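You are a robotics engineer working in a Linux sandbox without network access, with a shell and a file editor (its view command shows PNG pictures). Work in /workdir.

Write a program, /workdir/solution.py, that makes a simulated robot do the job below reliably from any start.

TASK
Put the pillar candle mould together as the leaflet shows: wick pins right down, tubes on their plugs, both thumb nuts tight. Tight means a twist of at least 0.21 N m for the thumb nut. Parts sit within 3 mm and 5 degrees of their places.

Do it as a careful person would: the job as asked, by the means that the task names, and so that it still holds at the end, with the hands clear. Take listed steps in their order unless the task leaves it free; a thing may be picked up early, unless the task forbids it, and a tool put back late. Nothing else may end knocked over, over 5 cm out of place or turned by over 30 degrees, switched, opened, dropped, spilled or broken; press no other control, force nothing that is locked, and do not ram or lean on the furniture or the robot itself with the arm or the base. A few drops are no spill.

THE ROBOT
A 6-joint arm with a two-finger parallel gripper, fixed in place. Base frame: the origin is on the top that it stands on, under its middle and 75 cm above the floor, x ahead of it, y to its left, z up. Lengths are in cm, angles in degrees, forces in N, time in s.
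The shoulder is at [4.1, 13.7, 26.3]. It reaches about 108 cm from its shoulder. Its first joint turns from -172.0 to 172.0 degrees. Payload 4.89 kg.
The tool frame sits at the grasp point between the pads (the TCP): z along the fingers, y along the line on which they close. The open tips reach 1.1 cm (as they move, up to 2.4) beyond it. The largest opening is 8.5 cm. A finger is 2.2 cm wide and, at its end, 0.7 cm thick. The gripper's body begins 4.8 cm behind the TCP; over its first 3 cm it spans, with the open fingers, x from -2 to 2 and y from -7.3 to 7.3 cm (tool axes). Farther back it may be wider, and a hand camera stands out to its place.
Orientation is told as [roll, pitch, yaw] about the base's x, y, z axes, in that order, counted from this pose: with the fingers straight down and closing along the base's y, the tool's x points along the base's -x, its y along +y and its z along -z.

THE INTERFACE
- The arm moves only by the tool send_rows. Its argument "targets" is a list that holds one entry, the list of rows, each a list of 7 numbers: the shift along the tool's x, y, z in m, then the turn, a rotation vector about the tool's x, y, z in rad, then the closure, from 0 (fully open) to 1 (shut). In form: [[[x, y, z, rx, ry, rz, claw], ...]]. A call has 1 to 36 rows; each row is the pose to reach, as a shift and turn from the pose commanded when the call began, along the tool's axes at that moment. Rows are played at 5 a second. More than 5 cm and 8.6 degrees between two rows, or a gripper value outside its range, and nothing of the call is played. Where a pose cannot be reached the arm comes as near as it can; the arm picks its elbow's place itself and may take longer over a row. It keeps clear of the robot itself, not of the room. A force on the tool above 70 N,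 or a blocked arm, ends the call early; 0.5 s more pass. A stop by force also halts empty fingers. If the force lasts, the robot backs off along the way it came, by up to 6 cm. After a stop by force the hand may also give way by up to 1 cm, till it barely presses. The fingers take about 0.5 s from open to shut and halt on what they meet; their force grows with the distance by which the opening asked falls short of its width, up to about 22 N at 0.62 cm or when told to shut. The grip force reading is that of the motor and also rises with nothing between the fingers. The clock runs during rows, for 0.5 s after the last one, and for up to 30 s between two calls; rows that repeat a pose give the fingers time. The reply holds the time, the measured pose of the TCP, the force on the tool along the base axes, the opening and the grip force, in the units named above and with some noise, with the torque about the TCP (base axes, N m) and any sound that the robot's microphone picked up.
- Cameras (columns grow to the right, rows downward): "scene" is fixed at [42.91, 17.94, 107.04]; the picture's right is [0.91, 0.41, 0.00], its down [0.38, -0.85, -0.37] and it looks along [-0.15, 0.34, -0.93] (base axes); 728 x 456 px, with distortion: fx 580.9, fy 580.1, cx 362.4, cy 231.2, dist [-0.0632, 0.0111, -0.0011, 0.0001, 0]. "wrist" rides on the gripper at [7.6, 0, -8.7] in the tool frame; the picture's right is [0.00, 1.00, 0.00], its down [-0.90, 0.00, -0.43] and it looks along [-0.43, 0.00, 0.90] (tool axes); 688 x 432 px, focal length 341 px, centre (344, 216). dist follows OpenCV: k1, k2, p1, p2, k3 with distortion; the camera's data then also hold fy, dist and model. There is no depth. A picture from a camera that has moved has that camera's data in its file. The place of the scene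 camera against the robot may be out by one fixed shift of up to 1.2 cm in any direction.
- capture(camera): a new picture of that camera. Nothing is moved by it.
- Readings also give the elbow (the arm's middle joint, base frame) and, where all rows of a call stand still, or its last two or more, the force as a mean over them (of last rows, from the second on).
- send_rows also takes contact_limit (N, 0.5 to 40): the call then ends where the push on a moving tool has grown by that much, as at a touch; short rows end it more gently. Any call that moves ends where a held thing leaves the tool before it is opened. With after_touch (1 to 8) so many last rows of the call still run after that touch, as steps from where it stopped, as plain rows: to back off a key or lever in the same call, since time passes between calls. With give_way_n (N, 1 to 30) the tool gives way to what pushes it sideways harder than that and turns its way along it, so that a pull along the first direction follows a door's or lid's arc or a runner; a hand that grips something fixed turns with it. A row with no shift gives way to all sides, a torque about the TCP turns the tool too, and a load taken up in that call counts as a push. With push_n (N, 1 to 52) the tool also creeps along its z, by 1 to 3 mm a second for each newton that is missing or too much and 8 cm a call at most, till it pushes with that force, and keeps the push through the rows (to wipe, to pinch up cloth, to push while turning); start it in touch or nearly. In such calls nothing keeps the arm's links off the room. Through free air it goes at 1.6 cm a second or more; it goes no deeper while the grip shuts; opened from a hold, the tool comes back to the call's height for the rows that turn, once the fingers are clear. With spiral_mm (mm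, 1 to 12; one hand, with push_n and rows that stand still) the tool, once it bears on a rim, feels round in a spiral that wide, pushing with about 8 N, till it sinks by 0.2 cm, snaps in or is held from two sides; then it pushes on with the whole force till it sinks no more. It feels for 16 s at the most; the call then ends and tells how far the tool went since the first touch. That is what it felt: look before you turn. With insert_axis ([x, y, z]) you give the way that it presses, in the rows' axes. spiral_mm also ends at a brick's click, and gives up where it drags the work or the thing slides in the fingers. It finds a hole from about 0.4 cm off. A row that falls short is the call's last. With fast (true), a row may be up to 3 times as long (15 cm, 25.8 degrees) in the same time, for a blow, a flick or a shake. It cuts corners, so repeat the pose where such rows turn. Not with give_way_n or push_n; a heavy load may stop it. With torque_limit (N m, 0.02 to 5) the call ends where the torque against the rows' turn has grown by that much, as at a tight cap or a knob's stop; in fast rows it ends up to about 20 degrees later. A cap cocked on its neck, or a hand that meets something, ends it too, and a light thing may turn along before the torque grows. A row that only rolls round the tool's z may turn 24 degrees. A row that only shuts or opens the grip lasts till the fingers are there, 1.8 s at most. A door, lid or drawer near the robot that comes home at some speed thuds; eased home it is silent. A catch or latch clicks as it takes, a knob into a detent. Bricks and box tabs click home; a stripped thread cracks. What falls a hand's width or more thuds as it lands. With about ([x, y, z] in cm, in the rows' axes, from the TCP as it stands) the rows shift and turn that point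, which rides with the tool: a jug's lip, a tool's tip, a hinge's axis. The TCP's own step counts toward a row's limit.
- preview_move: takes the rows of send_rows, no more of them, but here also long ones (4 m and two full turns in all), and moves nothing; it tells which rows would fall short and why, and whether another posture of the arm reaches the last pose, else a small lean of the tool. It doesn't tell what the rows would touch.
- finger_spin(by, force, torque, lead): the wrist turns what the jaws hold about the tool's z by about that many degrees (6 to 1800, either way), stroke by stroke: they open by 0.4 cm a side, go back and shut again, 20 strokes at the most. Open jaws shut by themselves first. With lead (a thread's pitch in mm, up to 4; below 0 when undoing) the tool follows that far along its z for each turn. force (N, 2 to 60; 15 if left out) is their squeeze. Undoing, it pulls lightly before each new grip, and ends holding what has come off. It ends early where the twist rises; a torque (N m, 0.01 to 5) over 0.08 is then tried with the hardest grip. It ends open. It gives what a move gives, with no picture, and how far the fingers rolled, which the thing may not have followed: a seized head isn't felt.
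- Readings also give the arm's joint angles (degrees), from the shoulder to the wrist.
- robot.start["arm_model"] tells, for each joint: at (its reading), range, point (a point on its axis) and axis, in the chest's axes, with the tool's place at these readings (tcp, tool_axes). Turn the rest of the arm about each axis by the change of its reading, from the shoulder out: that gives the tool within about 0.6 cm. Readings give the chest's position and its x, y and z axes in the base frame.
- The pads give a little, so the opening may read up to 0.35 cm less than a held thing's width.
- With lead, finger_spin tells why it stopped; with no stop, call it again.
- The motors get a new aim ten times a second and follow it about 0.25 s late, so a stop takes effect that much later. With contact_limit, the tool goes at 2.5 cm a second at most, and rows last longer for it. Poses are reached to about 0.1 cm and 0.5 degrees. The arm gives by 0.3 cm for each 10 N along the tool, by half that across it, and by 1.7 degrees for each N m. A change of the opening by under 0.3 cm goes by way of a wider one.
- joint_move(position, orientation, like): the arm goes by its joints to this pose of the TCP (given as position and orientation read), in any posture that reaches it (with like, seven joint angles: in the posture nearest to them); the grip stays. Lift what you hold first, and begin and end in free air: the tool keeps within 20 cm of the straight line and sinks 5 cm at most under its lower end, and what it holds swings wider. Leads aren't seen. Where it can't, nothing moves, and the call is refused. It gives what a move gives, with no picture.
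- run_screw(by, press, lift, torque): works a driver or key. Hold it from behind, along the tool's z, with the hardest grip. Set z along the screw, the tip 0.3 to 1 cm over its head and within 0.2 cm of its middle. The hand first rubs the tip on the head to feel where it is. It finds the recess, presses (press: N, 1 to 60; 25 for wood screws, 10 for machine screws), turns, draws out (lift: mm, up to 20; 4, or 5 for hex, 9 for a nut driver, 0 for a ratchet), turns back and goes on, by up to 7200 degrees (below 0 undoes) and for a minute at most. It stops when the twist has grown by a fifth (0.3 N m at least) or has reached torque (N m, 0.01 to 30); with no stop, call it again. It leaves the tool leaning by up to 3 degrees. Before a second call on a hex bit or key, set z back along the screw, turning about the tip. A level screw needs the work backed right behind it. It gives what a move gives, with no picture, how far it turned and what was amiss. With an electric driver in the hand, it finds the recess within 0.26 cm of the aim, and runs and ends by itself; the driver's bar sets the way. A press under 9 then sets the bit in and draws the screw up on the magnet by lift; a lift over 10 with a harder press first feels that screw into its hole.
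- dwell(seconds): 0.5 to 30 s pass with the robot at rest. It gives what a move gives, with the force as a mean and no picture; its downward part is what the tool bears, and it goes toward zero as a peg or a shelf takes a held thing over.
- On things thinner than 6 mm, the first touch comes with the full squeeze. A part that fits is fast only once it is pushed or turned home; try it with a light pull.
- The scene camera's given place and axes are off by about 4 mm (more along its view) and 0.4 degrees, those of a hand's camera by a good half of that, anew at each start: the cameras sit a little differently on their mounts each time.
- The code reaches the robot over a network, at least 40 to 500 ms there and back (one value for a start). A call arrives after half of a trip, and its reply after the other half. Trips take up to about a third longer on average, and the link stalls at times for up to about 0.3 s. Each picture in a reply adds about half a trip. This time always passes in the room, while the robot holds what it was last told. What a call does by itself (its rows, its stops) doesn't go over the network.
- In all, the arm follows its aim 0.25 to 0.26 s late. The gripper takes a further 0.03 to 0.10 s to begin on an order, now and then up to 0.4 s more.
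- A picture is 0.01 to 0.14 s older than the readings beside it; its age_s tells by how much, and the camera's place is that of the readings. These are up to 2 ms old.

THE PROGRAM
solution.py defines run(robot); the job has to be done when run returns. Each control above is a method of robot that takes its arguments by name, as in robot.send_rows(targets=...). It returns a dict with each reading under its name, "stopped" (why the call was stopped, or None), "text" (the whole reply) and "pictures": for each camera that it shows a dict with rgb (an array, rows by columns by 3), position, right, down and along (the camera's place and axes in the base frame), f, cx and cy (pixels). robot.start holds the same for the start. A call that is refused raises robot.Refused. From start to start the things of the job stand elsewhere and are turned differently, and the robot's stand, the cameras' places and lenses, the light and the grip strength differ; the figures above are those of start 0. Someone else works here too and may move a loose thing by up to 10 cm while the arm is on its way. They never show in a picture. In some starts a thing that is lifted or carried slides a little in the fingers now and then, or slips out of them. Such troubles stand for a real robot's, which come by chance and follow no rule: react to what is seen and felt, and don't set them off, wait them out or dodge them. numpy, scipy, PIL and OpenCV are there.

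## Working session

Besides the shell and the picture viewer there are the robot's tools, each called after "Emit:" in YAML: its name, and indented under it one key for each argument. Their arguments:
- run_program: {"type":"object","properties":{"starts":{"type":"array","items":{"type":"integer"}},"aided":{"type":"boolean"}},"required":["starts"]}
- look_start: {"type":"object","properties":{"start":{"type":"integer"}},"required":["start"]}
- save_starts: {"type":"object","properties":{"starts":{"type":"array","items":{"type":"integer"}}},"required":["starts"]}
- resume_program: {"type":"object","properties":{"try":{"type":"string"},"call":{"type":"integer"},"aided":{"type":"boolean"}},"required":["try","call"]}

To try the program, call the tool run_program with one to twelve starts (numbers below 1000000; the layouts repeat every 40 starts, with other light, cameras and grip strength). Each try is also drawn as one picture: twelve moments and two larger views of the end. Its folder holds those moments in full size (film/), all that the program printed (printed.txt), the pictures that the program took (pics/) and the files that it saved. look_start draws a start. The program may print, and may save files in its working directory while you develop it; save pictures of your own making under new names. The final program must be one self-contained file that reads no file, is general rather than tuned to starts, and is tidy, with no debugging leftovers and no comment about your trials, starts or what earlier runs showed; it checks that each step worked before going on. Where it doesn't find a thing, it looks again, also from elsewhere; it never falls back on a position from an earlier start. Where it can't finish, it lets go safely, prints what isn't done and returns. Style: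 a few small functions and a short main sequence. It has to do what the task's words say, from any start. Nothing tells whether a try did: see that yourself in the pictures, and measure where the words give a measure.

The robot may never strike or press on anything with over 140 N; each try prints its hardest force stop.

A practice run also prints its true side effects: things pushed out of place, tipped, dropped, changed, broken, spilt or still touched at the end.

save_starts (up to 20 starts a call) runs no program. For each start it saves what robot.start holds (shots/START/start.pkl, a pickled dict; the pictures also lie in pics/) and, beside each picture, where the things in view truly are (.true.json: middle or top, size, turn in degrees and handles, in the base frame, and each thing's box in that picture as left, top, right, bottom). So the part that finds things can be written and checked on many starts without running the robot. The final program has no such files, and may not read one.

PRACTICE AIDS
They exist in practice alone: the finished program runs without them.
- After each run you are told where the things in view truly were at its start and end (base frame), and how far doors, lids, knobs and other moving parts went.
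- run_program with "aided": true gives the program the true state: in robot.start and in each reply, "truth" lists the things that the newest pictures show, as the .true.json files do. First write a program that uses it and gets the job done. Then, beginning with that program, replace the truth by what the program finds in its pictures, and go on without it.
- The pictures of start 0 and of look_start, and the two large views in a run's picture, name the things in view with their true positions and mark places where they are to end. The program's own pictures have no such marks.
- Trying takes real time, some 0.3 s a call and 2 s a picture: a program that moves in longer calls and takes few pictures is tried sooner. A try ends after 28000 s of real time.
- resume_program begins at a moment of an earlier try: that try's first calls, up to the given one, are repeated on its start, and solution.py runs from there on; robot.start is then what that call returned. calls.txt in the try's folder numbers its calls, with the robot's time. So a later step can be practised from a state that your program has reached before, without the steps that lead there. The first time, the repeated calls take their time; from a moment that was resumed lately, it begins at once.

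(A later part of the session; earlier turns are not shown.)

View /workdir/v.png

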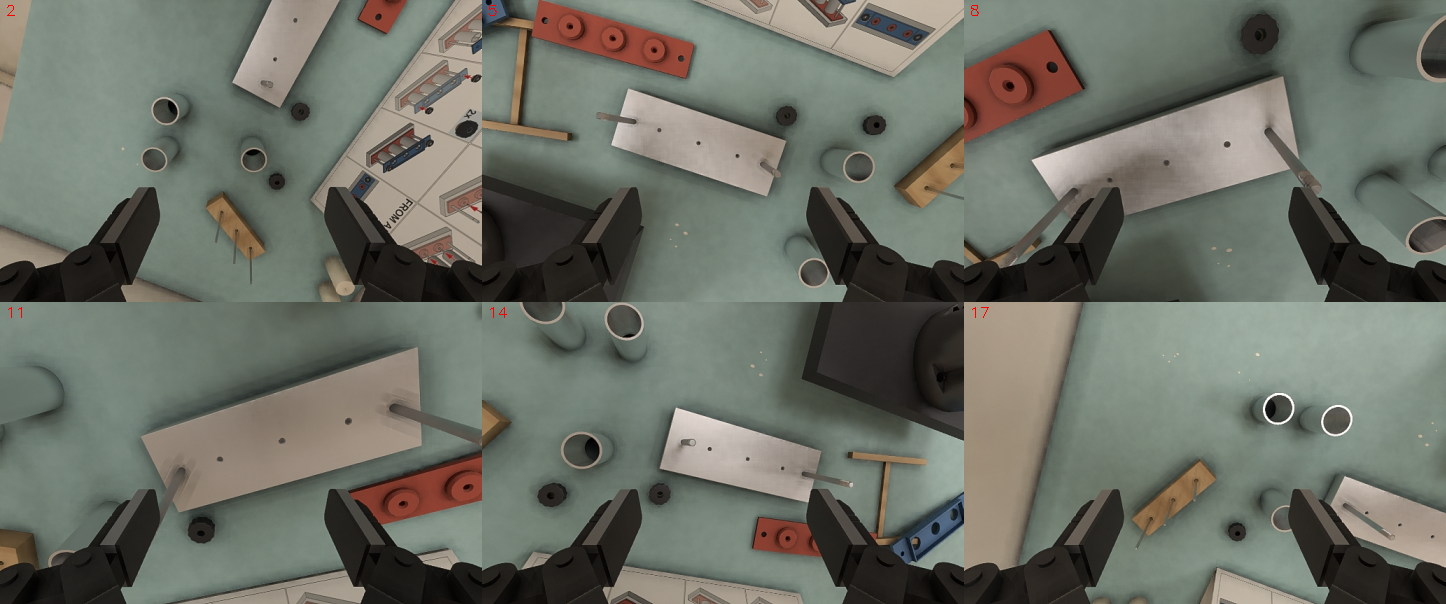

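```bash
cd /workdir && wc -l src/* && cat src/a_head.py src/b_arm.py
```

```text
  148 src/a_head.py
  161 src/b_arm.py
  466 src/c_vision.py
  242 src/d_bench.py
  359 src/e_job.py
   83 src/z_debug.py
 1459 total
"""Put the pillar candle mould together: pad, wick pins, tubes, pouring plate, thumb nuts.

Lengths are in cm and angles in degrees. Poses are 4 x 4 matrices. A part's own frame lies in
the middle of its underside, with z up and x along its length.
"""
from contextlib import suppress
from heapq import heappop, heappush
from itertools import product

import cv2
import numpy as np
from numpy.linalg import inv, norm
from scipy import ndimage
from scipy.optimize import minimize
from scipy.spatial.transform import Rotation

# The kit: length, width and height of each thing, and the height at which each part sits.
SIZE = {"base": (25.0, 9.0, 2.2), "block": (15.0, 4.0, 2.6), "pad": (23.2, 5.4, 0.6),
        "plate": (24.0, 5.4, 0.5), "pin": (0.4, 0.4, 11.0), "tube": (4.1, 4.1, 7.5),
        "nut": (3.0, 3.0, 1.7), "stud": (0.8, 0.8, 12.4)}
SEAT = {"pad": 2.2, "pin": 0.6, "tube": 2.8, "plate": 10.3, "nut": 11.55}
FLAT, ROUND = ("pad", "plate"), ("tube", "nut")
PLUGS, STUDS, SLOTS = (-6.2, 0.0, 6.2), (-10.25, 10.25), (-5.0, 0.0, 5.0)
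PLUG_TOP, STUD_TOP, RIM_TOP, SLOT_FLOOR, PITCH = 3.5, 12.4, 1.3, 0.6, 0.125

# The job. For each part: how deep the fingers take it, the height at which it begins to enter,
# its play there, how hard it is pushed, and how far short of its seat it may be let go.
STEPS = ([("pad", 0.0)] + [("pin", x) for x in PLUGS] + [("tube", x) for x in PLUGS]
         + [("plate", 0.0)] + [("nut", x) for x in STUDS])
BITE = {"pad": 1.2, "pin": 4.6, "tube": 3.8, "plate": 1.1, "nut": 1.4}
HOLD = {"pad": 0.3, "pin": 8.2, "tube": 5.5, "plate": 0.25, "nut": 1.1}
MOUTH = {"pad": STUD_TOP, "pin": PLUG_TOP, "tube": PLUG_TOP, "plate": STUD_TOP, "nut": STUD_TOP}
PLAY = {"pad": 0.07, "pin": 0.25, "tube": 0.12, "plate": 0.07, "nut": 0.07}
PUSH = {"pad": 2.5, "pin": 4.0, "tube": 6.0, "plate": 2.5, "nut": 4.0}
SHORT = {"pad": 1.6, "pin": 1.4, "tube": 0.25, "plate": 0.25, "nut": 0.3}
PRESS_GAP = {"pad": 1.4, "pin": 0.0, "tube": 3.2, "plate": 4.6, "nut": 1.2}
TIGHT_NM, NUT_BITE, NUT_TRAVEL, NUT_SLACK = 0.3, 0.55, 0.75, 0.08
JAW_PLAY, TIP_GAP, CRUISE, MOST_SLANT = 1.2, 0.12, 17.0, 56

# The robot: its first axis, its links, its mast and its mounting plate.
SHOULDER = np.array([6.0, 0.0, 26.3])
UPPER_ARM, FOREARM, SIDE_STEP, WRIST, WRIST_RADIUS, HAND = 42.5, 39.2, 13.4, 10.0, 7.0, 24.2
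MAST = np.array([-8.5, -17.2])
MOUNT_MIDDLE, MOUNT_HALF, MOUNT_TOP = np.array([1.5, -5.0]), np.array([14.0, 18.0]), 10.0
FULL_GAP = 8.5


class Trouble(Exception):
    """A step did not work out; it may be tried again."""


class Failure(Exception):
    """The job cannot be finished."""


# ---------------------------------------------------------------- geometry

def pose(shift=(0, 0, 0), turn=(0, 0, 0)):
    T = np.eye(4)
    T[:3, :3] = cv2.Rodrigues(np.radians(np.array(turn, float)))[0]
    T[:3, 3] = shift
    return T


def flat(x, y, z=0.0, yaw=0.0):
    return pose((x, y, z), (0, 0, yaw))


def up(T, height):
    return pose((0, 0, height)) @ T


def carry_points(T, points):
    return np.asarray(points, float) @ T[:3, :3].T + T[:3, 3]


def turn_of(T):
    return Rotation.from_matrix(T[:3, :3]).as_rotvec(degrees=True)


def heading(vector):
    return np.degrees(np.arctan2(vector[1], vector[0]))


def direction(angle):
    return np.array([np.cos(np.radians(angle)), np.sin(np.radians(angle)), 0.0])


def apart(A, B):
    return norm(A[:3, 3] - B[:3, 3])


def facing(T, way):
    """T, or T turned end for end, whichever has its x point this way."""
    return T @ flat(0, 0, 0, 180 * (T[:3, 0] @ way < 0))


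def middle_of(kind, T):
    return carry_points(T, (0, 0, SIZE[kind][2] / 2))


def offset(kind, A, B):
    """How far apart the middles of two such things lie."""
    return norm(middle_of(kind, A) - middle_of(kind, B))


def box_corners(xs, ys, zs):
    return np.array(list(product(xs, ys, zs)), float)


def corners_of(kind):
    length, width, height = SIZE[kind]
    return box_corners((-length / 2, length / 2), (-width / 2, width / 2), (0, max(height, RIM_TOP)))


def tilt(T):
    return np.degrees(np.arccos(np.clip(T[2, 2], -1, 1)))


def overturn(kind):
    """The step that turns a part upside down in its place."""
    return pose((0, 0, SIZE[kind][2]), (180, 0, 0))


def fallen(T):
    return tilt(T) > 40


def best_option(options, rating, feasible):
    """Of these (drawback, option) pairs the feasible one with about the least drawback plus rating."""
    heap = sorted((drawback, index, False) for index, (drawback, _) in enumerate(options))
    rank = due = 0
    while heap and heap[0][0] < np.inf:
        cost, index, rated = heappop(heap)
        option = options[index][1]
        if not rated:
            heappush(heap, (cost + rating(option), index, True))
        elif (rank := rank + 1) > due:
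            if feasible(option):
                return option
            due = int(1.12 * rank)
    raise Trouble("the place is out of reach")


DOWN = pose(turn=(0, 180, 0))
CAMERA = pose((7.56, 0, -8.63), (0, -25.5, 0)) @ pose(turn=(0, 0, 90))


# ---------------------------------------------------------------- the arm

def wrist_of(T):
    """At this tool pose: the first joint's angle, the middle of the wrist, and the way its link runs."""
    centre = T[:3, 3] - HAND * T[:3, 2] - SHOULDER
    first = heading(centre) - np.degrees(np.arcsin(SIDE_STEP / max(norm(centre[:2]), SIDE_STEP)))
    return first, centre, np.cross(T[:3, 2], direction(first + 90))


def wrist_spheres(T):
    """The wrist and the end of the forearm as spheres (x, y, z, radius)."""
    first, centre, link = wrist_of(T)
    joint = flat(*centre - WRIST * link / max(norm(link), 1e-6), first)
    forearm = carry_points(joint, [(0, 0, 0), (0, -SIDE_STEP / 2, 0), (0, -SIDE_STEP, 0), (-11, -SIDE_STEP, 7)])
    return np.insert(SHOULDER + [centre, *forearm], 3, WRIST_RADIUS, axis=1)


def posture(T):
    """First joint, last joint, and the room (cm) left to the arm's limits at this tool pose."""
    first, centre, link = wrist_of(T)
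    ahead, left = direction(first), direction(first + 90)
    bend, link = norm(link), link / max(norm(link), 1e-6)
    last = heading((T[:3, 1] @ np.cross(link, T[:3, 2]), T[:3, 1] @ link))
    out, high = (centre - WRIST * link) @ ahead, (centre - WRIST * link)[2]
    span = max(np.hypot(out, high), 1.0)
    spread = (UPPER_ARM ** 2 + span ** 2 - FOREARM ** 2) / (2 * UPPER_ARM * span)
    elbow = UPPER_ARM * np.sin(np.arctan2(out, high) - np.arccos(np.clip(spread, -1, 1)))
    mast_out, mast_left = np.array([ahead[:2], left[:2]]) @ (MAST - SHOULDER[:2])
    to_mast = np.hypot(mast_out - elbow, mast_left - np.clip(mast_left, 0, SIDE_STEP))
    return first, last, min(out - 13.5, 80.5 - span, to_mast - 11.2, (170 - abs(last)) / 5, 20 * bend - 9)


def split_yaw(T):
    """The tool's yaw, counted the way the wrist has to wind, and its remaining lean."""
    first, last, _ = posture(T)
    return first - last, turn_of(flat(0, 0, 0, last - first) @ T @ DOWN)


def glide(A, B, step=4.0, swing=7.0):
    """Poses on the straight line from A to B; the wrist does not pass its stop."""
    (yaw_a, lean_a), (yaw_b, lean_b) = split_yaw(A), split_yaw(B)
    angle = abs(yaw_b - yaw_a) + norm(lean_b - lean_a)
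    count = int(max(apart(A, B) / step, angle / swing)) + 1
    shares = np.arange(1, count + 1) / count
    if count > 2:
        shares = np.r_[(np.arange(count) + 0.5) / count, 1.0]
    return [flat(*(A + s * (B - A))[:3, 3], yaw_a + s * (yaw_b - yaw_a))
            @ pose(turn=lean_a + s * (lean_b - lean_a)) @ DOWN for s in shares]


def path_through(stations, **pace):
    return [T for A, B in zip(stations, stations[1:]) for T in glide(A, B, **pace)]


def raised(T, height):
    """T lifted to this height, and if need be moved towards the middle of the arm's reach or sideways."""
    if T[2, 3] >= height:
        return T
    T = up(T, height - T[2, 3])
    bearing, to_go = heading(T[:3, 3] - SHOULDER), 60 - norm((T[:3, 3] - SHOULDER)[:2])
    shifts = [length * direction(bearing) for length in np.linspace(0, to_go, int(abs(to_go)) + 1)]
    shifts += [length * direction(bearing + side) for length in range(2, 20, 2) for side in (-90, 90)]
    return next((pose(shift) @ T for shift in shifts if posture(pose(shift) @ T)[2] >= 0), T)


def claw_for(gap):
    return float(1 - gap / FULL_GAP)


class Arm:
    """Moves the tool to poses in the base frame and keeps the latest readings."""

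    def __init__(self, robot):
        self.robot = robot
        self.camera, self.claw, self.held, self.taken_from = CAMERA, 0.0, None, None
        self.read(robot.start)

    def read(self, reply):
        self.reply, self.gap = reply, reply["finger_gap"]
        turn = Rotation.from_euler("xyz", reply["orientation"], degrees=True)
        self.T = pose(reply["position"], turn.as_rotvec(degrees=True)) @ DOWN
        return reply

    def rows(self, poses):
        rows, before = [], np.zeros(3)
        for T in poses:
            step = inv(self.T) @ T
            turn = turn_of(step)
            if norm(turn - before) > 180:
                turn *= 1 - 360 / norm(turn)
            before = turn
            rows.append([*(step[:3, 3] / 100).tolist(), *np.radians(turn).tolist(), self.claw])
        return rows

    def send(self, poses, **options):
        return self.read(self.robot.send_rows(targets=[self.rows(poses)], **options))

    def can_follow(self, stations):
        for pace in (1, 1.5, 2, 3, 5, 12):
            poses = path_through([self.T, *stations], step=3 * pace, swing=9 * pace)
            if len(poses) <= 36:
                break
        return "would fall short" not in self.robot.preview_move(targets=[self.rows(poses[:36])])

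    def follow(self, *stations):
        """Go through free air by way of these poses."""
        poses = path_through([self.T, *stations])
        while poses:
            part, poses = poses[:34], poses[34:]
            reply = self.send(part + part[-1:] * 2)
            if reply["stopped"] or apart(self.T, part[-1]) > 1.5:
                raise Trouble(f"the arm did not get there ({reply['stopped'] or 'out of reach'})")

    def route(self, goal, height, start=None):
        """Stations to the goal, crossing at this height at least."""
        A, B = raised(self.T if start is None else start, height), raised(goal, height)
        middle = glide(A, B, step=apart(A, B) / 1.5 + 0.01, swing=720)[0]
        outward = direction(heading(middle[:3, 3] - SHOULDER))
        options = [[A, pose(outward * bulge) @ middle, B, goal] for bulge in (0, 5, -8, 10, 15, -16, 20)]
        return max(options, key=lambda o: min(0, *(posture(T)[2] for T in path_through(o[:3]))))

    def travel(self, goal, height):
        self.follow(*self.route(goal, height))

    def feel(self, goal, limit=4.0):
        """Go slowly to the goal; False if the tool touched something on the way."""
        poses = glide(self.T, goal, step=max(0.5, apart(self.T, goal) / 30))
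        reply = self.send(poses + poses[-1:], contact_limit=limit)
        return not reply["stopped"] and apart(self.T, goal) < 0.8

    def settle(self, goal, points=((0, 0, 0),), within=(0.05, 0.05, 0.15)):
        """Nudge the tool till these points of its frame are this near their places at the goal."""
        for slack in np.linspace(1, 2, 12):
            miss = carry_points(goal, points) - carry_points(self.T, points)
            askew = norm(turn_of(inv(self.T) @ goal))
            if norm(miss / within, axis=1).max() < slack and askew < 0.6:
                return
            twisted = askew > 0.4 or norm((miss - miss.mean(0)) / within, axis=1).max() > slack / 2
            self.send([goal if twisted else pose(miss.mean(0)) @ self.T] * 2)

    def lower_to(self, goal, force):
        """Creep straight down, pressing with this force; returns how far above the goal the tool stops."""
        while True:
            before = (self.T - goal)[2, 3]
            count = int(np.clip((before + 0.1) / (0.03 * force) + 2, 3, 36))
            reply = self.send([self.T] * count, push_n=force, insert_axis=(-self.T[2, :3]).tolist())
            left = (self.T - goal)[2, 3]
            if before - left < 0.08 or reply["mean force"][2] > 0.7 * force or left < -1:
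                return left

    def set_gap(self, gap):
        self.claw = claw_for(gap)
        self.send([self.T] * 4)

    def shut_on(self, width):
        """Close the fingers gently on a thing of this width, then squeeze."""
        claws = [*np.linspace(self.claw, claw_for(width), 4)[1:].tolist(), 1.0, 1.0]
        self.claw = 1.0
        self.read(self.robot.send_rows(targets=[[[0.0] * 6 + [claw] for claw in claws]]))
```

```bash
cd /workdir && cat src/c_vision.py
```

```text
# ---------------------------------------------------------------- pictures

def tip_reach(gap):
    """How far the fingertips reach beyond the TCP at this opening."""
    return np.interp(gap, (0, 3.0, 4.1, 5.4, 6.5, 8.5), (2.41, 2.39, 2.24, 2.03, 1.76, 1.08))


def greenish(rgb):
    red, green, blue = np.moveaxis(np.asarray(rgb, float), -1, 0)
    return (green > red + 3) & (green > 60) & (1.88 * green > red + blue) & (blue > 0.75 * green) \
        & (blue < 1.1 * green)


class View:
    """A picture of the hand camera, balanced so that the bench top always has one colour."""

    BENCH = np.float32([115, 145, 138])

    def __init__(self, picture, tool, gap, camera, balance=None):
        rgb = np.asarray(picture["rgb"], np.float32)
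        bench = rgb[::4, ::4][greenish(rgb[::4, ::4])]
        if len(bench) > 500:
            balance = self.BENCH / np.median(bench, axis=0)
        self.balance = balance
        self.rgb = rgb if balance is None else rgb * balance
        self.tool, self.camera = tool, camera
        self.focal, self.centre = picture["f"], np.array([picture["cx"], picture["cy"]]) - 0.5
        self.clear = self.beside_fingers(gap)

    def beside_fingers(self, gap):
        mask = np.zeros(self.rgb.shape[:2], np.uint8)
        mask[2:-2, 2:-2] = 1
        half, tip = gap / 2, tip_reach(gap)
        for side in (-1, 1):
            end = box_corners((-1.2, 1.25), (half - 0.08, half + 0.85), (tip + 0.1,))
            root = box_corners((-1.2, 1.4), (half - 0.08, half + 1.7), (tip - 3.8,))
            links = box_corners((-1.0, 1.9), (half + 0.1, half + 5.0), (tip - 4.2, tip - 6.5))
            for corners in (np.vstack([end, root]), links):
                outline = self.pixels(carry_points(inv(self.camera), corners * (1, side, 1)))
                cv2.fillConvexPoly(mask, cv2.convexHull(outline.astype(np.int32)), 0)
        return mask

    def pixels(self, seen):
        return seen[..., :2] / np.maximum(seen[..., 2:], 0.1) * self.focal + self.centre

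    def from_base(self):
        return inv(self.tool @ self.camera)

    def shows(self, pixels):
        limit = np.array(self.clear.shape[::-1]) - 1
        index = np.clip(np.round(pixels), 0, limit).astype(int)
        return self.clear[index[..., 1], index[..., 0]] > 0

    def sample(self, points):
        """Colours at a grid of base-frame points, and which of them are in sight."""
        pixels = self.pixels(carry_points(self.from_base(), points)).astype(np.float32)
        return cv2.remap(self.rgb, pixels, None, cv2.INTER_LINEAR), self.shows(pixels)

    def plan(self, height, cell):
        """The picture redrawn from above on a level plane: points, colours, in sight."""
        eye = self.tool @ self.camera
        reach = min(1.25 * (eye[2, 3] - height), 50.0)
        middle = eye[:3, 3] + eye[:3, 2] * (eye[2, 3] - height)
        points = level_grid(middle, reach, cell, height)
        return (points, *self.sample(points))


def level_grid(middle, reach, cell, height):
    x, y = np.meshgrid(*(m + np.arange(-reach, reach, cell) for m in middle[:2]))
    return np.stack([x, y, np.full_like(x, height)], axis=-1)


def hues(rgb):
    """How much lighter, redder and bluer than the bench top a balanced picture is."""
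    red, green, blue = np.moveaxis(np.log((rgb + 4) / (View.BENCH + 4)), -1, 0)
    return green, red - green, blue - green


def coloured(rgb, kind):
    """Where a balanced picture has the colour of this kind of thing."""
    light, red, blue = hues(rgb)
    if kind == "bench":
        return (abs(red) < 0.09) & (abs(blue) < 0.09) & (light > -0.8)
    if kind == "base":
        return (red > 0.13) & (red < 0.42) & (abs(blue) < 0.14) & (light > -0.5)
    if kind == "pad":
        return (red > 0.72) & (blue < 0.1)
    if kind == "plate":
        return (blue > 0.2) & (red < 0.05)
    if kind == "block":
        return (red > 0.3) & (red < 0.72) & (blue < -0.2)
    if kind == "boss":
        return (red > 0.25) & (red < 0.75) & (blue < -0.68)
    return (light < -0.65) & (red > 0.08) & (red < 0.45) & (abs(blue) < 0.22)


# ---------------------------------------------------------------- outlines and their fit

def edge(start, end, weights):
    """Samples of a straight edge: point, tangent, and the colour mix that is higher on its left."""
    start, run = np.array(start, float), np.subtract(end, start)
    count = int(2.5 * norm(run)) + 1
    shares = (np.arange(count)[:, None] + 0.5) / count
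    return np.c_[start + shares * run, np.tile([*run / norm(run), *weights], (count, 1))]


def ring(x, radius, z, weights, count=24):
    """Samples of a circle; the colour mix is higher inside it."""
    angle = np.arange(count) * 2 * np.pi / count
    cos, sin, zero = np.cos(angle), np.sin(angle), np.zeros(count)
    return np.c_[x + radius * cos, radius * sin, zero + z, -sin, cos, zero,
                 np.tile(weights, (count, 1))]


def slab(kind, eye, weights, near, far):
    """A block's outline, at one height on the sides that face the eye and another elsewhere."""
    corners = np.array([(-1, -1), (1, -1), (1, 1), (-1, 1), (-1, -1)]) * SIZE[kind][:2] / 2
    sides = []
    for start, end in zip(corners, corners[1:]):
        z = near if ((eye[:2] - start) @ (start + end) > 0) == (eye[2] > 0) else far
        sides.append(edge((*start, z), (*end, z), weights))
    return np.vstack(sides)


def drum(radius, low, high, eye, weights):
    """The silhouette of a cylinder between these heights; the colour mix is higher inside it."""
    lower, upper = (ring(0, radius, z, np.sign(eye[2] - z) * weights, 36) for z in (low, high))
    side_shows, right = lower[:, :2] @ eye[:2] > radius ** 2, radius * direction(heading(eye) + 90)[:2]
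    edges = [lower[side_shows != (eye[2] < low)], upper[side_shows != (eye[2] > high)]]
    if abs(eye[2]) < norm(eye[:2]):
        edges += [edge((*right, low), (*right, high), weights), edge((*-right, high), (*-right, low), weights)]
    return np.vstack(edges)


def relief(kind, eye):
    """The edges that tell the upper side of pad or plate from the lower: plugs, or the rim's inside."""
    if kind == "pad":
        return np.vstack([ring(x, 1.75, 1.3, (1.5, 0, 0)) for x in PLUGS])
    return np.vstack([edge((-8 * side, 2.45 * side, 1.3), (8 * side, 2.45 * side, 1.3), (0, 0.5, 1))
                      for side in (-1, 1)])


def outline(kind, eye):
    """The edges that a thing shows to an eye at this place in its own frame."""
    above = eye[2] > 0
    face, mirror = (SIZE[kind][2], 1) if above else (0.0, -1)
    if kind == "base":
        edges = [slab(kind, eye, (1.5, -0.75, 0), 2.16, 2.16)]
    elif kind == "block":
        edges = [slab(kind, eye, (1, 0, -1), 0.0, face)]
        edges += [ring(x, 0.3, face, (-1, 0, 0.3), 12) for x in SLOTS]
    elif kind == "pad":
        edges = [slab(kind, eye, (0.7, -1, 0), 0.0, 0.6)]
        edges += [ring(x, 0.48, face, (-1, 0.5, 0)) for x in STUDS]
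        edges += [ring(x, 0.5 if above else 0.25, 1.3 * above, (-1.5, 0, 0), 12) for x in PLUGS]
    elif kind == "plate":
        edges = [border := slab(kind, eye, (0, -1, 0.8), 0.0, 0.5)]
        border[(abs(border[:, 0]) < 8.55) & (border[:, 2] > 0), 2] = RIM_TOP
        edges += [ring(x, 0.48, face, (0.5, 0, -1)) for x in STUDS]
        edges += [ring(x, 1.34, face, (0.3, 0.4, -1)) for x in PLUGS]
    elif kind == "tube":
        edges = [ring(0, 2.05, face, (1.6, -0.8, 0), 36), ring(0, 1.8, face, (-1.4, 0.4, 0))]
    else:
        edges = [drum(1.46, 0.55, 1.7, eye, mirror * np.array((0, -0.5, 0)))]
        if abs(eye[2]) > 0.5 * norm(eye):
            edges.append(ring(0, 0.43, face, (-0.5,) * 3))
            edges += [] if above else [ring(0, 0.85, 0.0, (0.5, 0.5, 0))]
    return np.vstack(edges) * ([1] * 6 + [mirror] * 3)


def find_edges(view, to_camera, samples, reach):
    """For each sample its pixel, its normal, the offset of the edge along that, and if found."""
    pixels = view.pixels(carry_points(to_camera, samples[:, :3]))
    along = view.pixels(carry_points(to_camera, samples[:, :3] + 0.01 * samples[:, 3:6])) - pixels
    along /= norm(along, axis=1, keepdims=True) + 1e-9
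    normal = along[:, ::-1] * (-1, 1)
    steps = np.arange(-reach - 1, reach + 1.01, 0.25)
    lines = pixels[:, None] + normal[:, None] * steps[:, None]
    colours = sum(cv2.remap(view.rgb, (lines + k * along[:, None]).astype(np.float32), None,
                            cv2.INTER_CUBIC, borderMode=cv2.BORDER_REPLICATE) for k in (-1, 0, 1))
    level = np.einsum("nsc,nc->ns", colours / 3, samples[:, 6:])
    fall = (level[:, :-6] - level[:, 6:]) * view.shows(lines[:, 3:-3])
    best, row = np.argmax(fall[:, 1:-1], axis=1) + 1, np.arange(len(fall))
    before, peak, after = fall[row, best - 1], fall[row, best], fall[row, best + 1]
    found = (peak >= np.maximum(before, after)) & (peak > 7) & view.shows(pixels)
    nudge = 0.125 * (before - after) / np.minimum(before - 2 * peak + after, -1e-6)
    return pixels, normal, steps[best + 3] + nudge * found, found


def fit_edges(kind, views, to_camera, spread, reaches):
    """Unknowns, of about this spread, that lay the outline on the pictures; and how well (0..1)."""
    spread = np.array(spread, float)
    values, nudges = np.zeros(len(spread)), np.eye(len(spread)) * 1e-3
    for reach in reaches:
        slopes, offsets, in_sight, total = [], [], 0, 0
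        for view in views:
            M = to_camera(values, view)
            samples = outline(kind, inv(M)[:3, 3])
            pixels, normal, offset, found = find_edges(view, M, samples, reach)
            moved = [view.pixels(carry_points(to_camera(values + n, view), samples[:, :3]))
                     for n in nudges]
            slopes.append((((moved - pixels) * normal).sum(2).T * 1e3)[found])
            offsets.append(offset[found])
            in_sight, total = in_sight + view.shows(pixels).sum(), total + len(pixels)
        slopes, offsets, change = np.vstack(slopes), np.concatenate(offsets), 0 * values
        for scale in np.geomspace(1.5 * reach, max(0.6, reach / 3), 5):
            weighted = slopes.T * 4 / (1 + ((offsets - slopes @ change) / scale) ** 2) ** 2
            change = np.linalg.solve(weighted @ slopes + np.diag(spread ** -2),
                                     weighted @ offsets - values / spread ** 2)
        values = values + change
    return values, (abs(offsets - slopes @ change) < 1).sum() / max(in_sight, 0.4 * total)


def fit_pose(kind, view, guess, spread, reaches, axes=None):
    """The pose near the guess that suits the picture best, and how well (0..1).

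    The spread counts along and about the given axes, or else the thing's own."""
    axes = guess if axes is None else axes
    inner, to_camera = inv(axes) @ guess, view.from_base()

    def placed(values):
        return axes @ pose(values[:3], values[3:]) @ inner
    values, match = fit_edges(kind, [view], lambda v, _: to_camera @ placed(v), np.maximum(spread, 1e-4), reaches)
    return placed(values), match


def calibrate(views, base):
    """The camera's true place on the hand and the base's pose, from several views of the base."""
    def unpack(values):
        return CAMERA @ pose(values[:3], values[3:6]), base @ flat(*values[6:])

    def to_camera(values, view):
        camera, placed = unpack(values)
        return inv(view.tool @ camera) @ placed
    spread = (0.3, 0.3, 0.3, 0.4, 0.4, 0.2, 1, 1, 0.005, 2)
    values, match = fit_edges("base", views, to_camera, spread, (10, 6, 3, 2, 1.5))
    return (*unpack(values), match)


# ---------------------------------------------------------------- finding things

def oblong_guesses(view, kind):
    length, width, height = SIZE[kind]
    points, rgb, in_sight = view.plan(max(height, 1.4), 0.25)
    mask = ndimage.binary_closing(coloured(rgb, kind) & in_sight, iterations=2)
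    labels, _ = ndimage.label(ndimage.binary_opening(ndimage.binary_fill_holes(mask), iterations=5))
    for label in np.flatnonzero(np.bincount(labels.ravel())[1:] / 16 > 0.5 * length * width) + 1:
        middle, sides, yaw = cv2.minAreaRect(points[labels == label][:, :2].astype(np.float32))
        hidden = length - max(sides)
        if -3.5 < hidden < 0.4 * length and -1.8 < min(sides) - width < 3.0:
            for shift in (0, -hidden / 2, hidden / 2) if hidden > 0.5 else (0,):
                yield flat(*middle, 0.0, yaw + 90 * (sides[1] > sides[0])) @ flat(shift, 0)


def round_guesses(view, kind):
    cell = 0.15
    points, rgb, in_sight = view.plan(SIZE[kind][2], cell)
    radius, brass = cell * np.hypot(*np.mgrid[-20:21, -20:21]), coloured(rgb, "boss")
    if kind == "tube":
        level = np.clip((2 * rgb[..., 0] - rgb[..., 1] - 85) / 50, 0, 1)
        inside, around = abs(radius - 1.92) < 0.13, abs(abs(radius - 1.92) - 0.4) < 0.12
    else:
        level = coloured(rgb, kind) | brass
        inside, around = radius < 1.4, abs(radius - 2.5) < 0.4
    score = cv2.filter2D((level * in_sight).astype(np.float32), -1,
                         inside / inside.sum() - around / around.sum())
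    peaks = (score == ndimage.maximum_filter(score, 19)) & (score > (0.25 if kind == "tube" else 0.42))
    for spot in points[peaks][np.argsort(-score[peaks])][:8]:
        if kind == "tube":
            yield flat(*spot[:2])
        elif in_sight[near := norm(points - spot, axis=-1) < 2].all():
            yield from nut_guesses(spot, points[brass & near])


def nut_guesses(spot, brass):
    """The ways a nut may rest here: leaning, upright, or, where its brass boss shows, fallen over."""
    rests = [(1.2, 47, yaw) for yaw in range(0, 360, 45)]
    if len(brass) < 12:
        rests += [(0.85, 0, 0)]
    else:
        rests += [(0.85, 180, 0)]
        rests += [(1.43, 90, heading(spot - brass.mean(0)) + yaw) for yaw in range(-40, 41, 20)]
    return [flat(*spot[:2], z, yaw) @ pose(turn=(0, lean, 0)) @ flat(0, 0, -0.85) for z, lean, yaw in rests]


def hidden_by(view, things, points):
    """Which points of a plan lie behind these things."""
    eye, mask = (view.tool @ view.camera)[:3, 3], np.zeros(points.shape[:2], np.uint8)
    for kind, T in things:
        rays = carry_points(T, corners_of(kind)) - eye
        shadow = eye + rays * (points[0, 0] - eye)[2] / np.minimum(rays[:, 2:], -1) - points[0, 0]
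        cells = shadow[:, :2] / (points[1, 1] - points[0, 0])[:2]
        cv2.fillConvexPoly(mask, cv2.convexHull(cells.round().astype(np.int32)), 1)
    return mask > 0


def steeliness(rgb):
    """About 1 for bare steel, and about 0 for both the bench and wood."""
    _, red, blue = hues(rgb)
    return (red + 1.25 * blue) / 0.17


def steel_lines(rgb, hidden):
    """Maps (0..1) of the thin steel lines in a plan, and of what no pin would lie beside."""
    ground = ndimage.grey_opening(cv2.blur(steeliness(rgb), (3, 3)), (7, 7))
    return np.dstack([np.clip(steeliness(rgb) - ground, 0, 1) * ~hidden, 0.7 * (ground > 0.8)])


def steel_patches(rgb, hidden):
    """Maps (0..1) of the small steel-grey patches in a plan, and of all else but bench."""
    light, red, blue = hues(cv2.blur(rgb, (3, 3)))
    other = hidden | (red > 0.33) | (blue < -0.075) | (light < -1.0)
    labels, _ = ndimage.label(ndimage.binary_opening((red > 0.08) > other, iterations=3))
    other |= (labels > 0) & (np.bincount(labels.ravel())[labels] > 4000)
    other = ndimage.binary_dilation(other, iterations=2)
    return np.dstack([np.clip(hues(rgb)[1] / 0.14, 0, 1) * ~other, 0.2 * other])


def lying(view, kind, standing, cell=0.13):
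    """Poses of the tubes or pins that lie on their side among these standing things, best first."""
    _, width, length = SIZE[kind]
    points, rgb, in_sight = view.plan(0.7 * width, cell)
    if kind == "pin":
        standing = [thing for thing in standing if thing[0] in ("stud", "pin")]
    hidden = ~in_sight | hidden_by(view, standing, points)
    maps = (steel_lines if kind == "pin" else steel_patches)(rgb, hidden).astype(np.float32)
    size, aside, fits = maps.shape[1::-1], round((width / 2 + 0.35) / cell), []
    centre, middle = (np.array(size) - 1) / 2, points.mean((0, 1))
    for yaw in range(0, 180, 2):
        turned = cv2.warpAffine(maps, cv2.getRotationMatrix2D(centre, yaw, 1), size)
        bar = cv2.blur(turned[..., 0], (round(length / cell), round(width / cell)))
        strip = cv2.blur(turned[..., 0] + turned[..., 1], (round(length / cell), 3))
        _, match, _, spot = cv2.minMaxLoc(bar - np.maximum(*(np.roll(strip, n, 0) for n in (aside, -aside))))
        x, y = (spot - centre) * cell
        if match > (0.42 if kind == "pin" else 0.55):
            fits.append((flat(*middle[:2], width / 2, yaw) @ pose((x + length / 2, y, 0), (0, -90, 0)), match))
    return distinct(kind, fits)


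def pin_contrast(view, pin):
    """How clearly a steel line shows along a pin (0..1)."""
    across = np.cross(pin[:3, 2], (view.tool @ view.camera - pin)[:3, 3])
    line = carry_points(pin, box_corners([0], [0], np.linspace(0, SIZE["pin"][2], 56)))
    rgb, in_sight = view.sample(line[:, None] + np.outer((-0.5, 0.5, -0.15, 0, 0.15), across / norm(across)))
    level = steeliness(rgb)
    return (np.tanh(np.maximum(level[:, 2:].mean(1) - level[:, :2].max(1), 0)) * in_sight.all(1)).mean()


def triangulate_pin(views, seen):
    """The pose of a fallen pin that the first view shows as if it lay on the bench, and how well it fits."""
    eye = (views[0].tool @ views[0].camera)[:3, 3]
    rays = carry_points(seen, [(0, 0, 0), (0, 0, SIZE["pin"][2])]) - eye

    def placed(values):
        """The pin with its ends raised and moved sideways, and slid along itself, by these amounts."""
        foot, head = eye + rays * (1 + values[:2, None] / rays[:, 2:]) + np.outer(values[2:4], seen[:3, 1])
        lean = heading((head[2] - foot[2], norm((head - foot)[:2])))
        return (flat(*(foot + head) / 2, heading(head - foot)) @ pose(turn=(0, lean, 0))
                @ flat(0, 0, values[4] - SIZE["pin"][2] / 2))

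    def misfit(values):
        return -sum(pin_contrast(view, placed(values)) for view in views)
    values = min(np.array(list(product(*[np.arange(0, 7.1, 0.5)] * 2, [0], [0], [0]))), key=misfit)
    for step in (0.5, 0.2):
        simplex = np.vstack([values, values + step * np.diag((1, 1, 0.3, 0.3, 1))])
        values = minimize(misfit, values, method="Nelder-Mead", options={"initial_simplex": simplex, "maxfev": 200}).x
    pin = placed(values)
    return seen if values[:2].max() < 0.6 else pin, min(pin_contrast(view, pin) for view in views)


def distinct(kind, fits):
    """The poses of these fits, best first, without those that show one thing twice."""
    found = []
    for T, _ in sorted(fits, key=lambda fit: -fit[1]):
        if all(offset(kind, T, other) > max(0.6 * SIZE[kind][0], 0.45 * SIZE[kind][2]) for other in found):
            found.append(T)
    return found


def on_bench(view, kind, T):
    """Whether bare bench shows round the thing, as it does not round a drawing or a patch of floor."""
    around = ring(0, 1.0, 0.0, (0, 0, 0), 36)[None, :, :3] * (np.array(SIZE[kind]) / 2 + 2.5)
    rgb, in_sight = view.sample(carry_points(T @ flat(0, 0, SIZE[kind][2] / 2), around) * (1, 1, 0))
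    return (coloured(rgb, "bench") & in_sight).sum() > (20 if kind == "base" else 0.3 * max(in_sight.sum(), 12))


def fit_resting(view, kind, guess, rough):
    """Fit a thing that rests on the bench; pad and plate may lie tilted on their rest."""
    if kind in FLAT:
        axes, spread, reaches = guess, (1, 1, 1, 10, 4, 4), (14, 9, 6, 4, 2.5, 2)
    else:
        axes, reaches = flat(*middle_of(kind, guess)), (12, 7, 4, 2.5, 2)
        spread = (1, 1, 0, 0, 0, 15 * norm(guess[:2, 2]) if kind in ROUND else 4)
    if not rough or kind == "tube":
        spread, reaches = np.divide(spread, 3), (3.5, 2.5, 2)
    return fit_pose(kind, view, guess, spread, reaches, axes)


def shows_relief(view, kind, T):
    to_camera = view.from_base() @ T
    pixels, _, _, found = find_edges(view, to_camera, relief(kind, inv(to_camera)[:3, 3]), 2)
    return found.sum() / max(view.shows(pixels).sum(), 20)


def detect(view, kind, known=()):
    """Poses of the things of this kind that rest on the bench in this view, best first."""
    guesses = list((round_guesses if kind in ROUND else oblong_guesses)(view, kind))
    if kind in FLAT:
        guesses = [T @ pose((0, 0, 0.8 + abs(roll) / 30), (roll, 0, 0))
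                   for T in guesses for roll in range(-30, 31, 15)]
        guesses += [T @ overturn(kind) for T in guesses]
    fits = [fit_resting(view, kind, T, False) for T in known if kind in FLAT or not fallen(T)]
    fits += [fit_resting(view, kind, T, True) for T in guesses]
    fits = [(T, match) for T, match in fits if match > 0.6 and -1 < T[2, 3] < 5 and on_bench(view, kind, T)]
    if kind in FLAT:
        fits = [(T, match + (0.3 if fallen(T) else shows_relief(view, kind, T)) / 3) for T, match in fits]
    return distinct(kind, fits)


def pin_stands(view, pin, unseen):
    """Whether a pin stands in this slot of the block: it shows as a line across the wood."""
    hole = carry_points(pin, (0, 0, SIZE["block"][2] - SLOT_FLOOR))
    away = hole - (view.tool @ view.camera)[:3, 3]
    patch = box_corners(np.linspace(0.5, 1.7, 10), np.linspace(-0.7, 0.7, 15), [0]).reshape(10, 15, 3)
    rgb, in_sight = view.sample(carry_points(flat(*hole, heading(away)), patch))
    if not in_sight.all() or not 0.15 < norm(away[:2]) / -away[2] < 1.3:
        return unseen
    profile = rgb[..., 0].mean(0)
    return abs(profile[5:10] / np.median(profile[[0, 1, 2, -3, -2, -1]]) - 1).max() > 0.06


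def pin_slide(view, held):
    """How far a held pin has slid down: between the pads it shows as a dark band."""
    along = np.arange(carry_points(inv(held), (0, 0, 1.9))[2], SIZE["pin"][2] + 1, 0.05)
    line = np.stack(np.broadcast_arrays(0.0, [[-0.05, 0, 0.05]], along[:, None]), axis=-1)
    bright = view.sample(carry_points(view.tool @ held, line))[0].mean((1, 2)) > 60
    return SIZE["pin"][2] + 0.2 - along[np.argmax(bright)] if bright.any() else 0.0


def pose_in_hand(view, kind, held):
    """The pose of a held part in the tool frame; it may have slid down since it was last seen."""
    if tilt(DOWN @ held) > (45 if kind in FLAT else 30):
        return held
    if kind == "pin":
        slide = pin_slide(view, held)
        return held @ flat(0, 0, -slide * (abs(slide) > 0.8))
    spread = (0.05, 0.02, 0.2, 0, 0.1, 0) if kind in ROUND else (0.4, 0.08, 0.3, 1, 3, 1)
    reaches = (4, 2.5, 2) if kind in ROUND else (10, 6, 4, 2.5, 2)
    T, match = max((fit_pose(kind, view, up(view.tool @ held, -slide), spread, reaches)
                    for slide in np.arange(0, BITE[kind], 0.25)), key=lambda fit: fit[1])
    return inv(view.tool) @ T if match > 0.35 else held


def bench_bearing(picture):
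    """The direction from the robot in which the fixed camera sees the green bench top."""
    points = level_grid(SHOULDER, 90, 2.0, 0.0).reshape(-1, 3)
    seen = (points - picture["position"]) @ np.c_[picture["right"], picture["down"], picture["along"]]
    pixels = seen[:, :2] / np.maximum(seen[:, 2:], 1) * picture["f"] + (picture["cx"], picture["cy"])
    rgb = cv2.blur(np.asarray(picture["rgb"]), (5, 5))
    inside = ((pixels >= 0) & (pixels < rgb.shape[1::-1])).all(1) & (seen[:, 2] > 1)
    inside &= norm((points - SHOULDER)[:, :2], axis=1) < 90
    columns, rows = pixels[inside].astype(int).T
    green = points[inside][greenish(rgb[rows, columns])]
    return heading(green.mean(0) - SHOULDER) if len(green) > 20 else None
```

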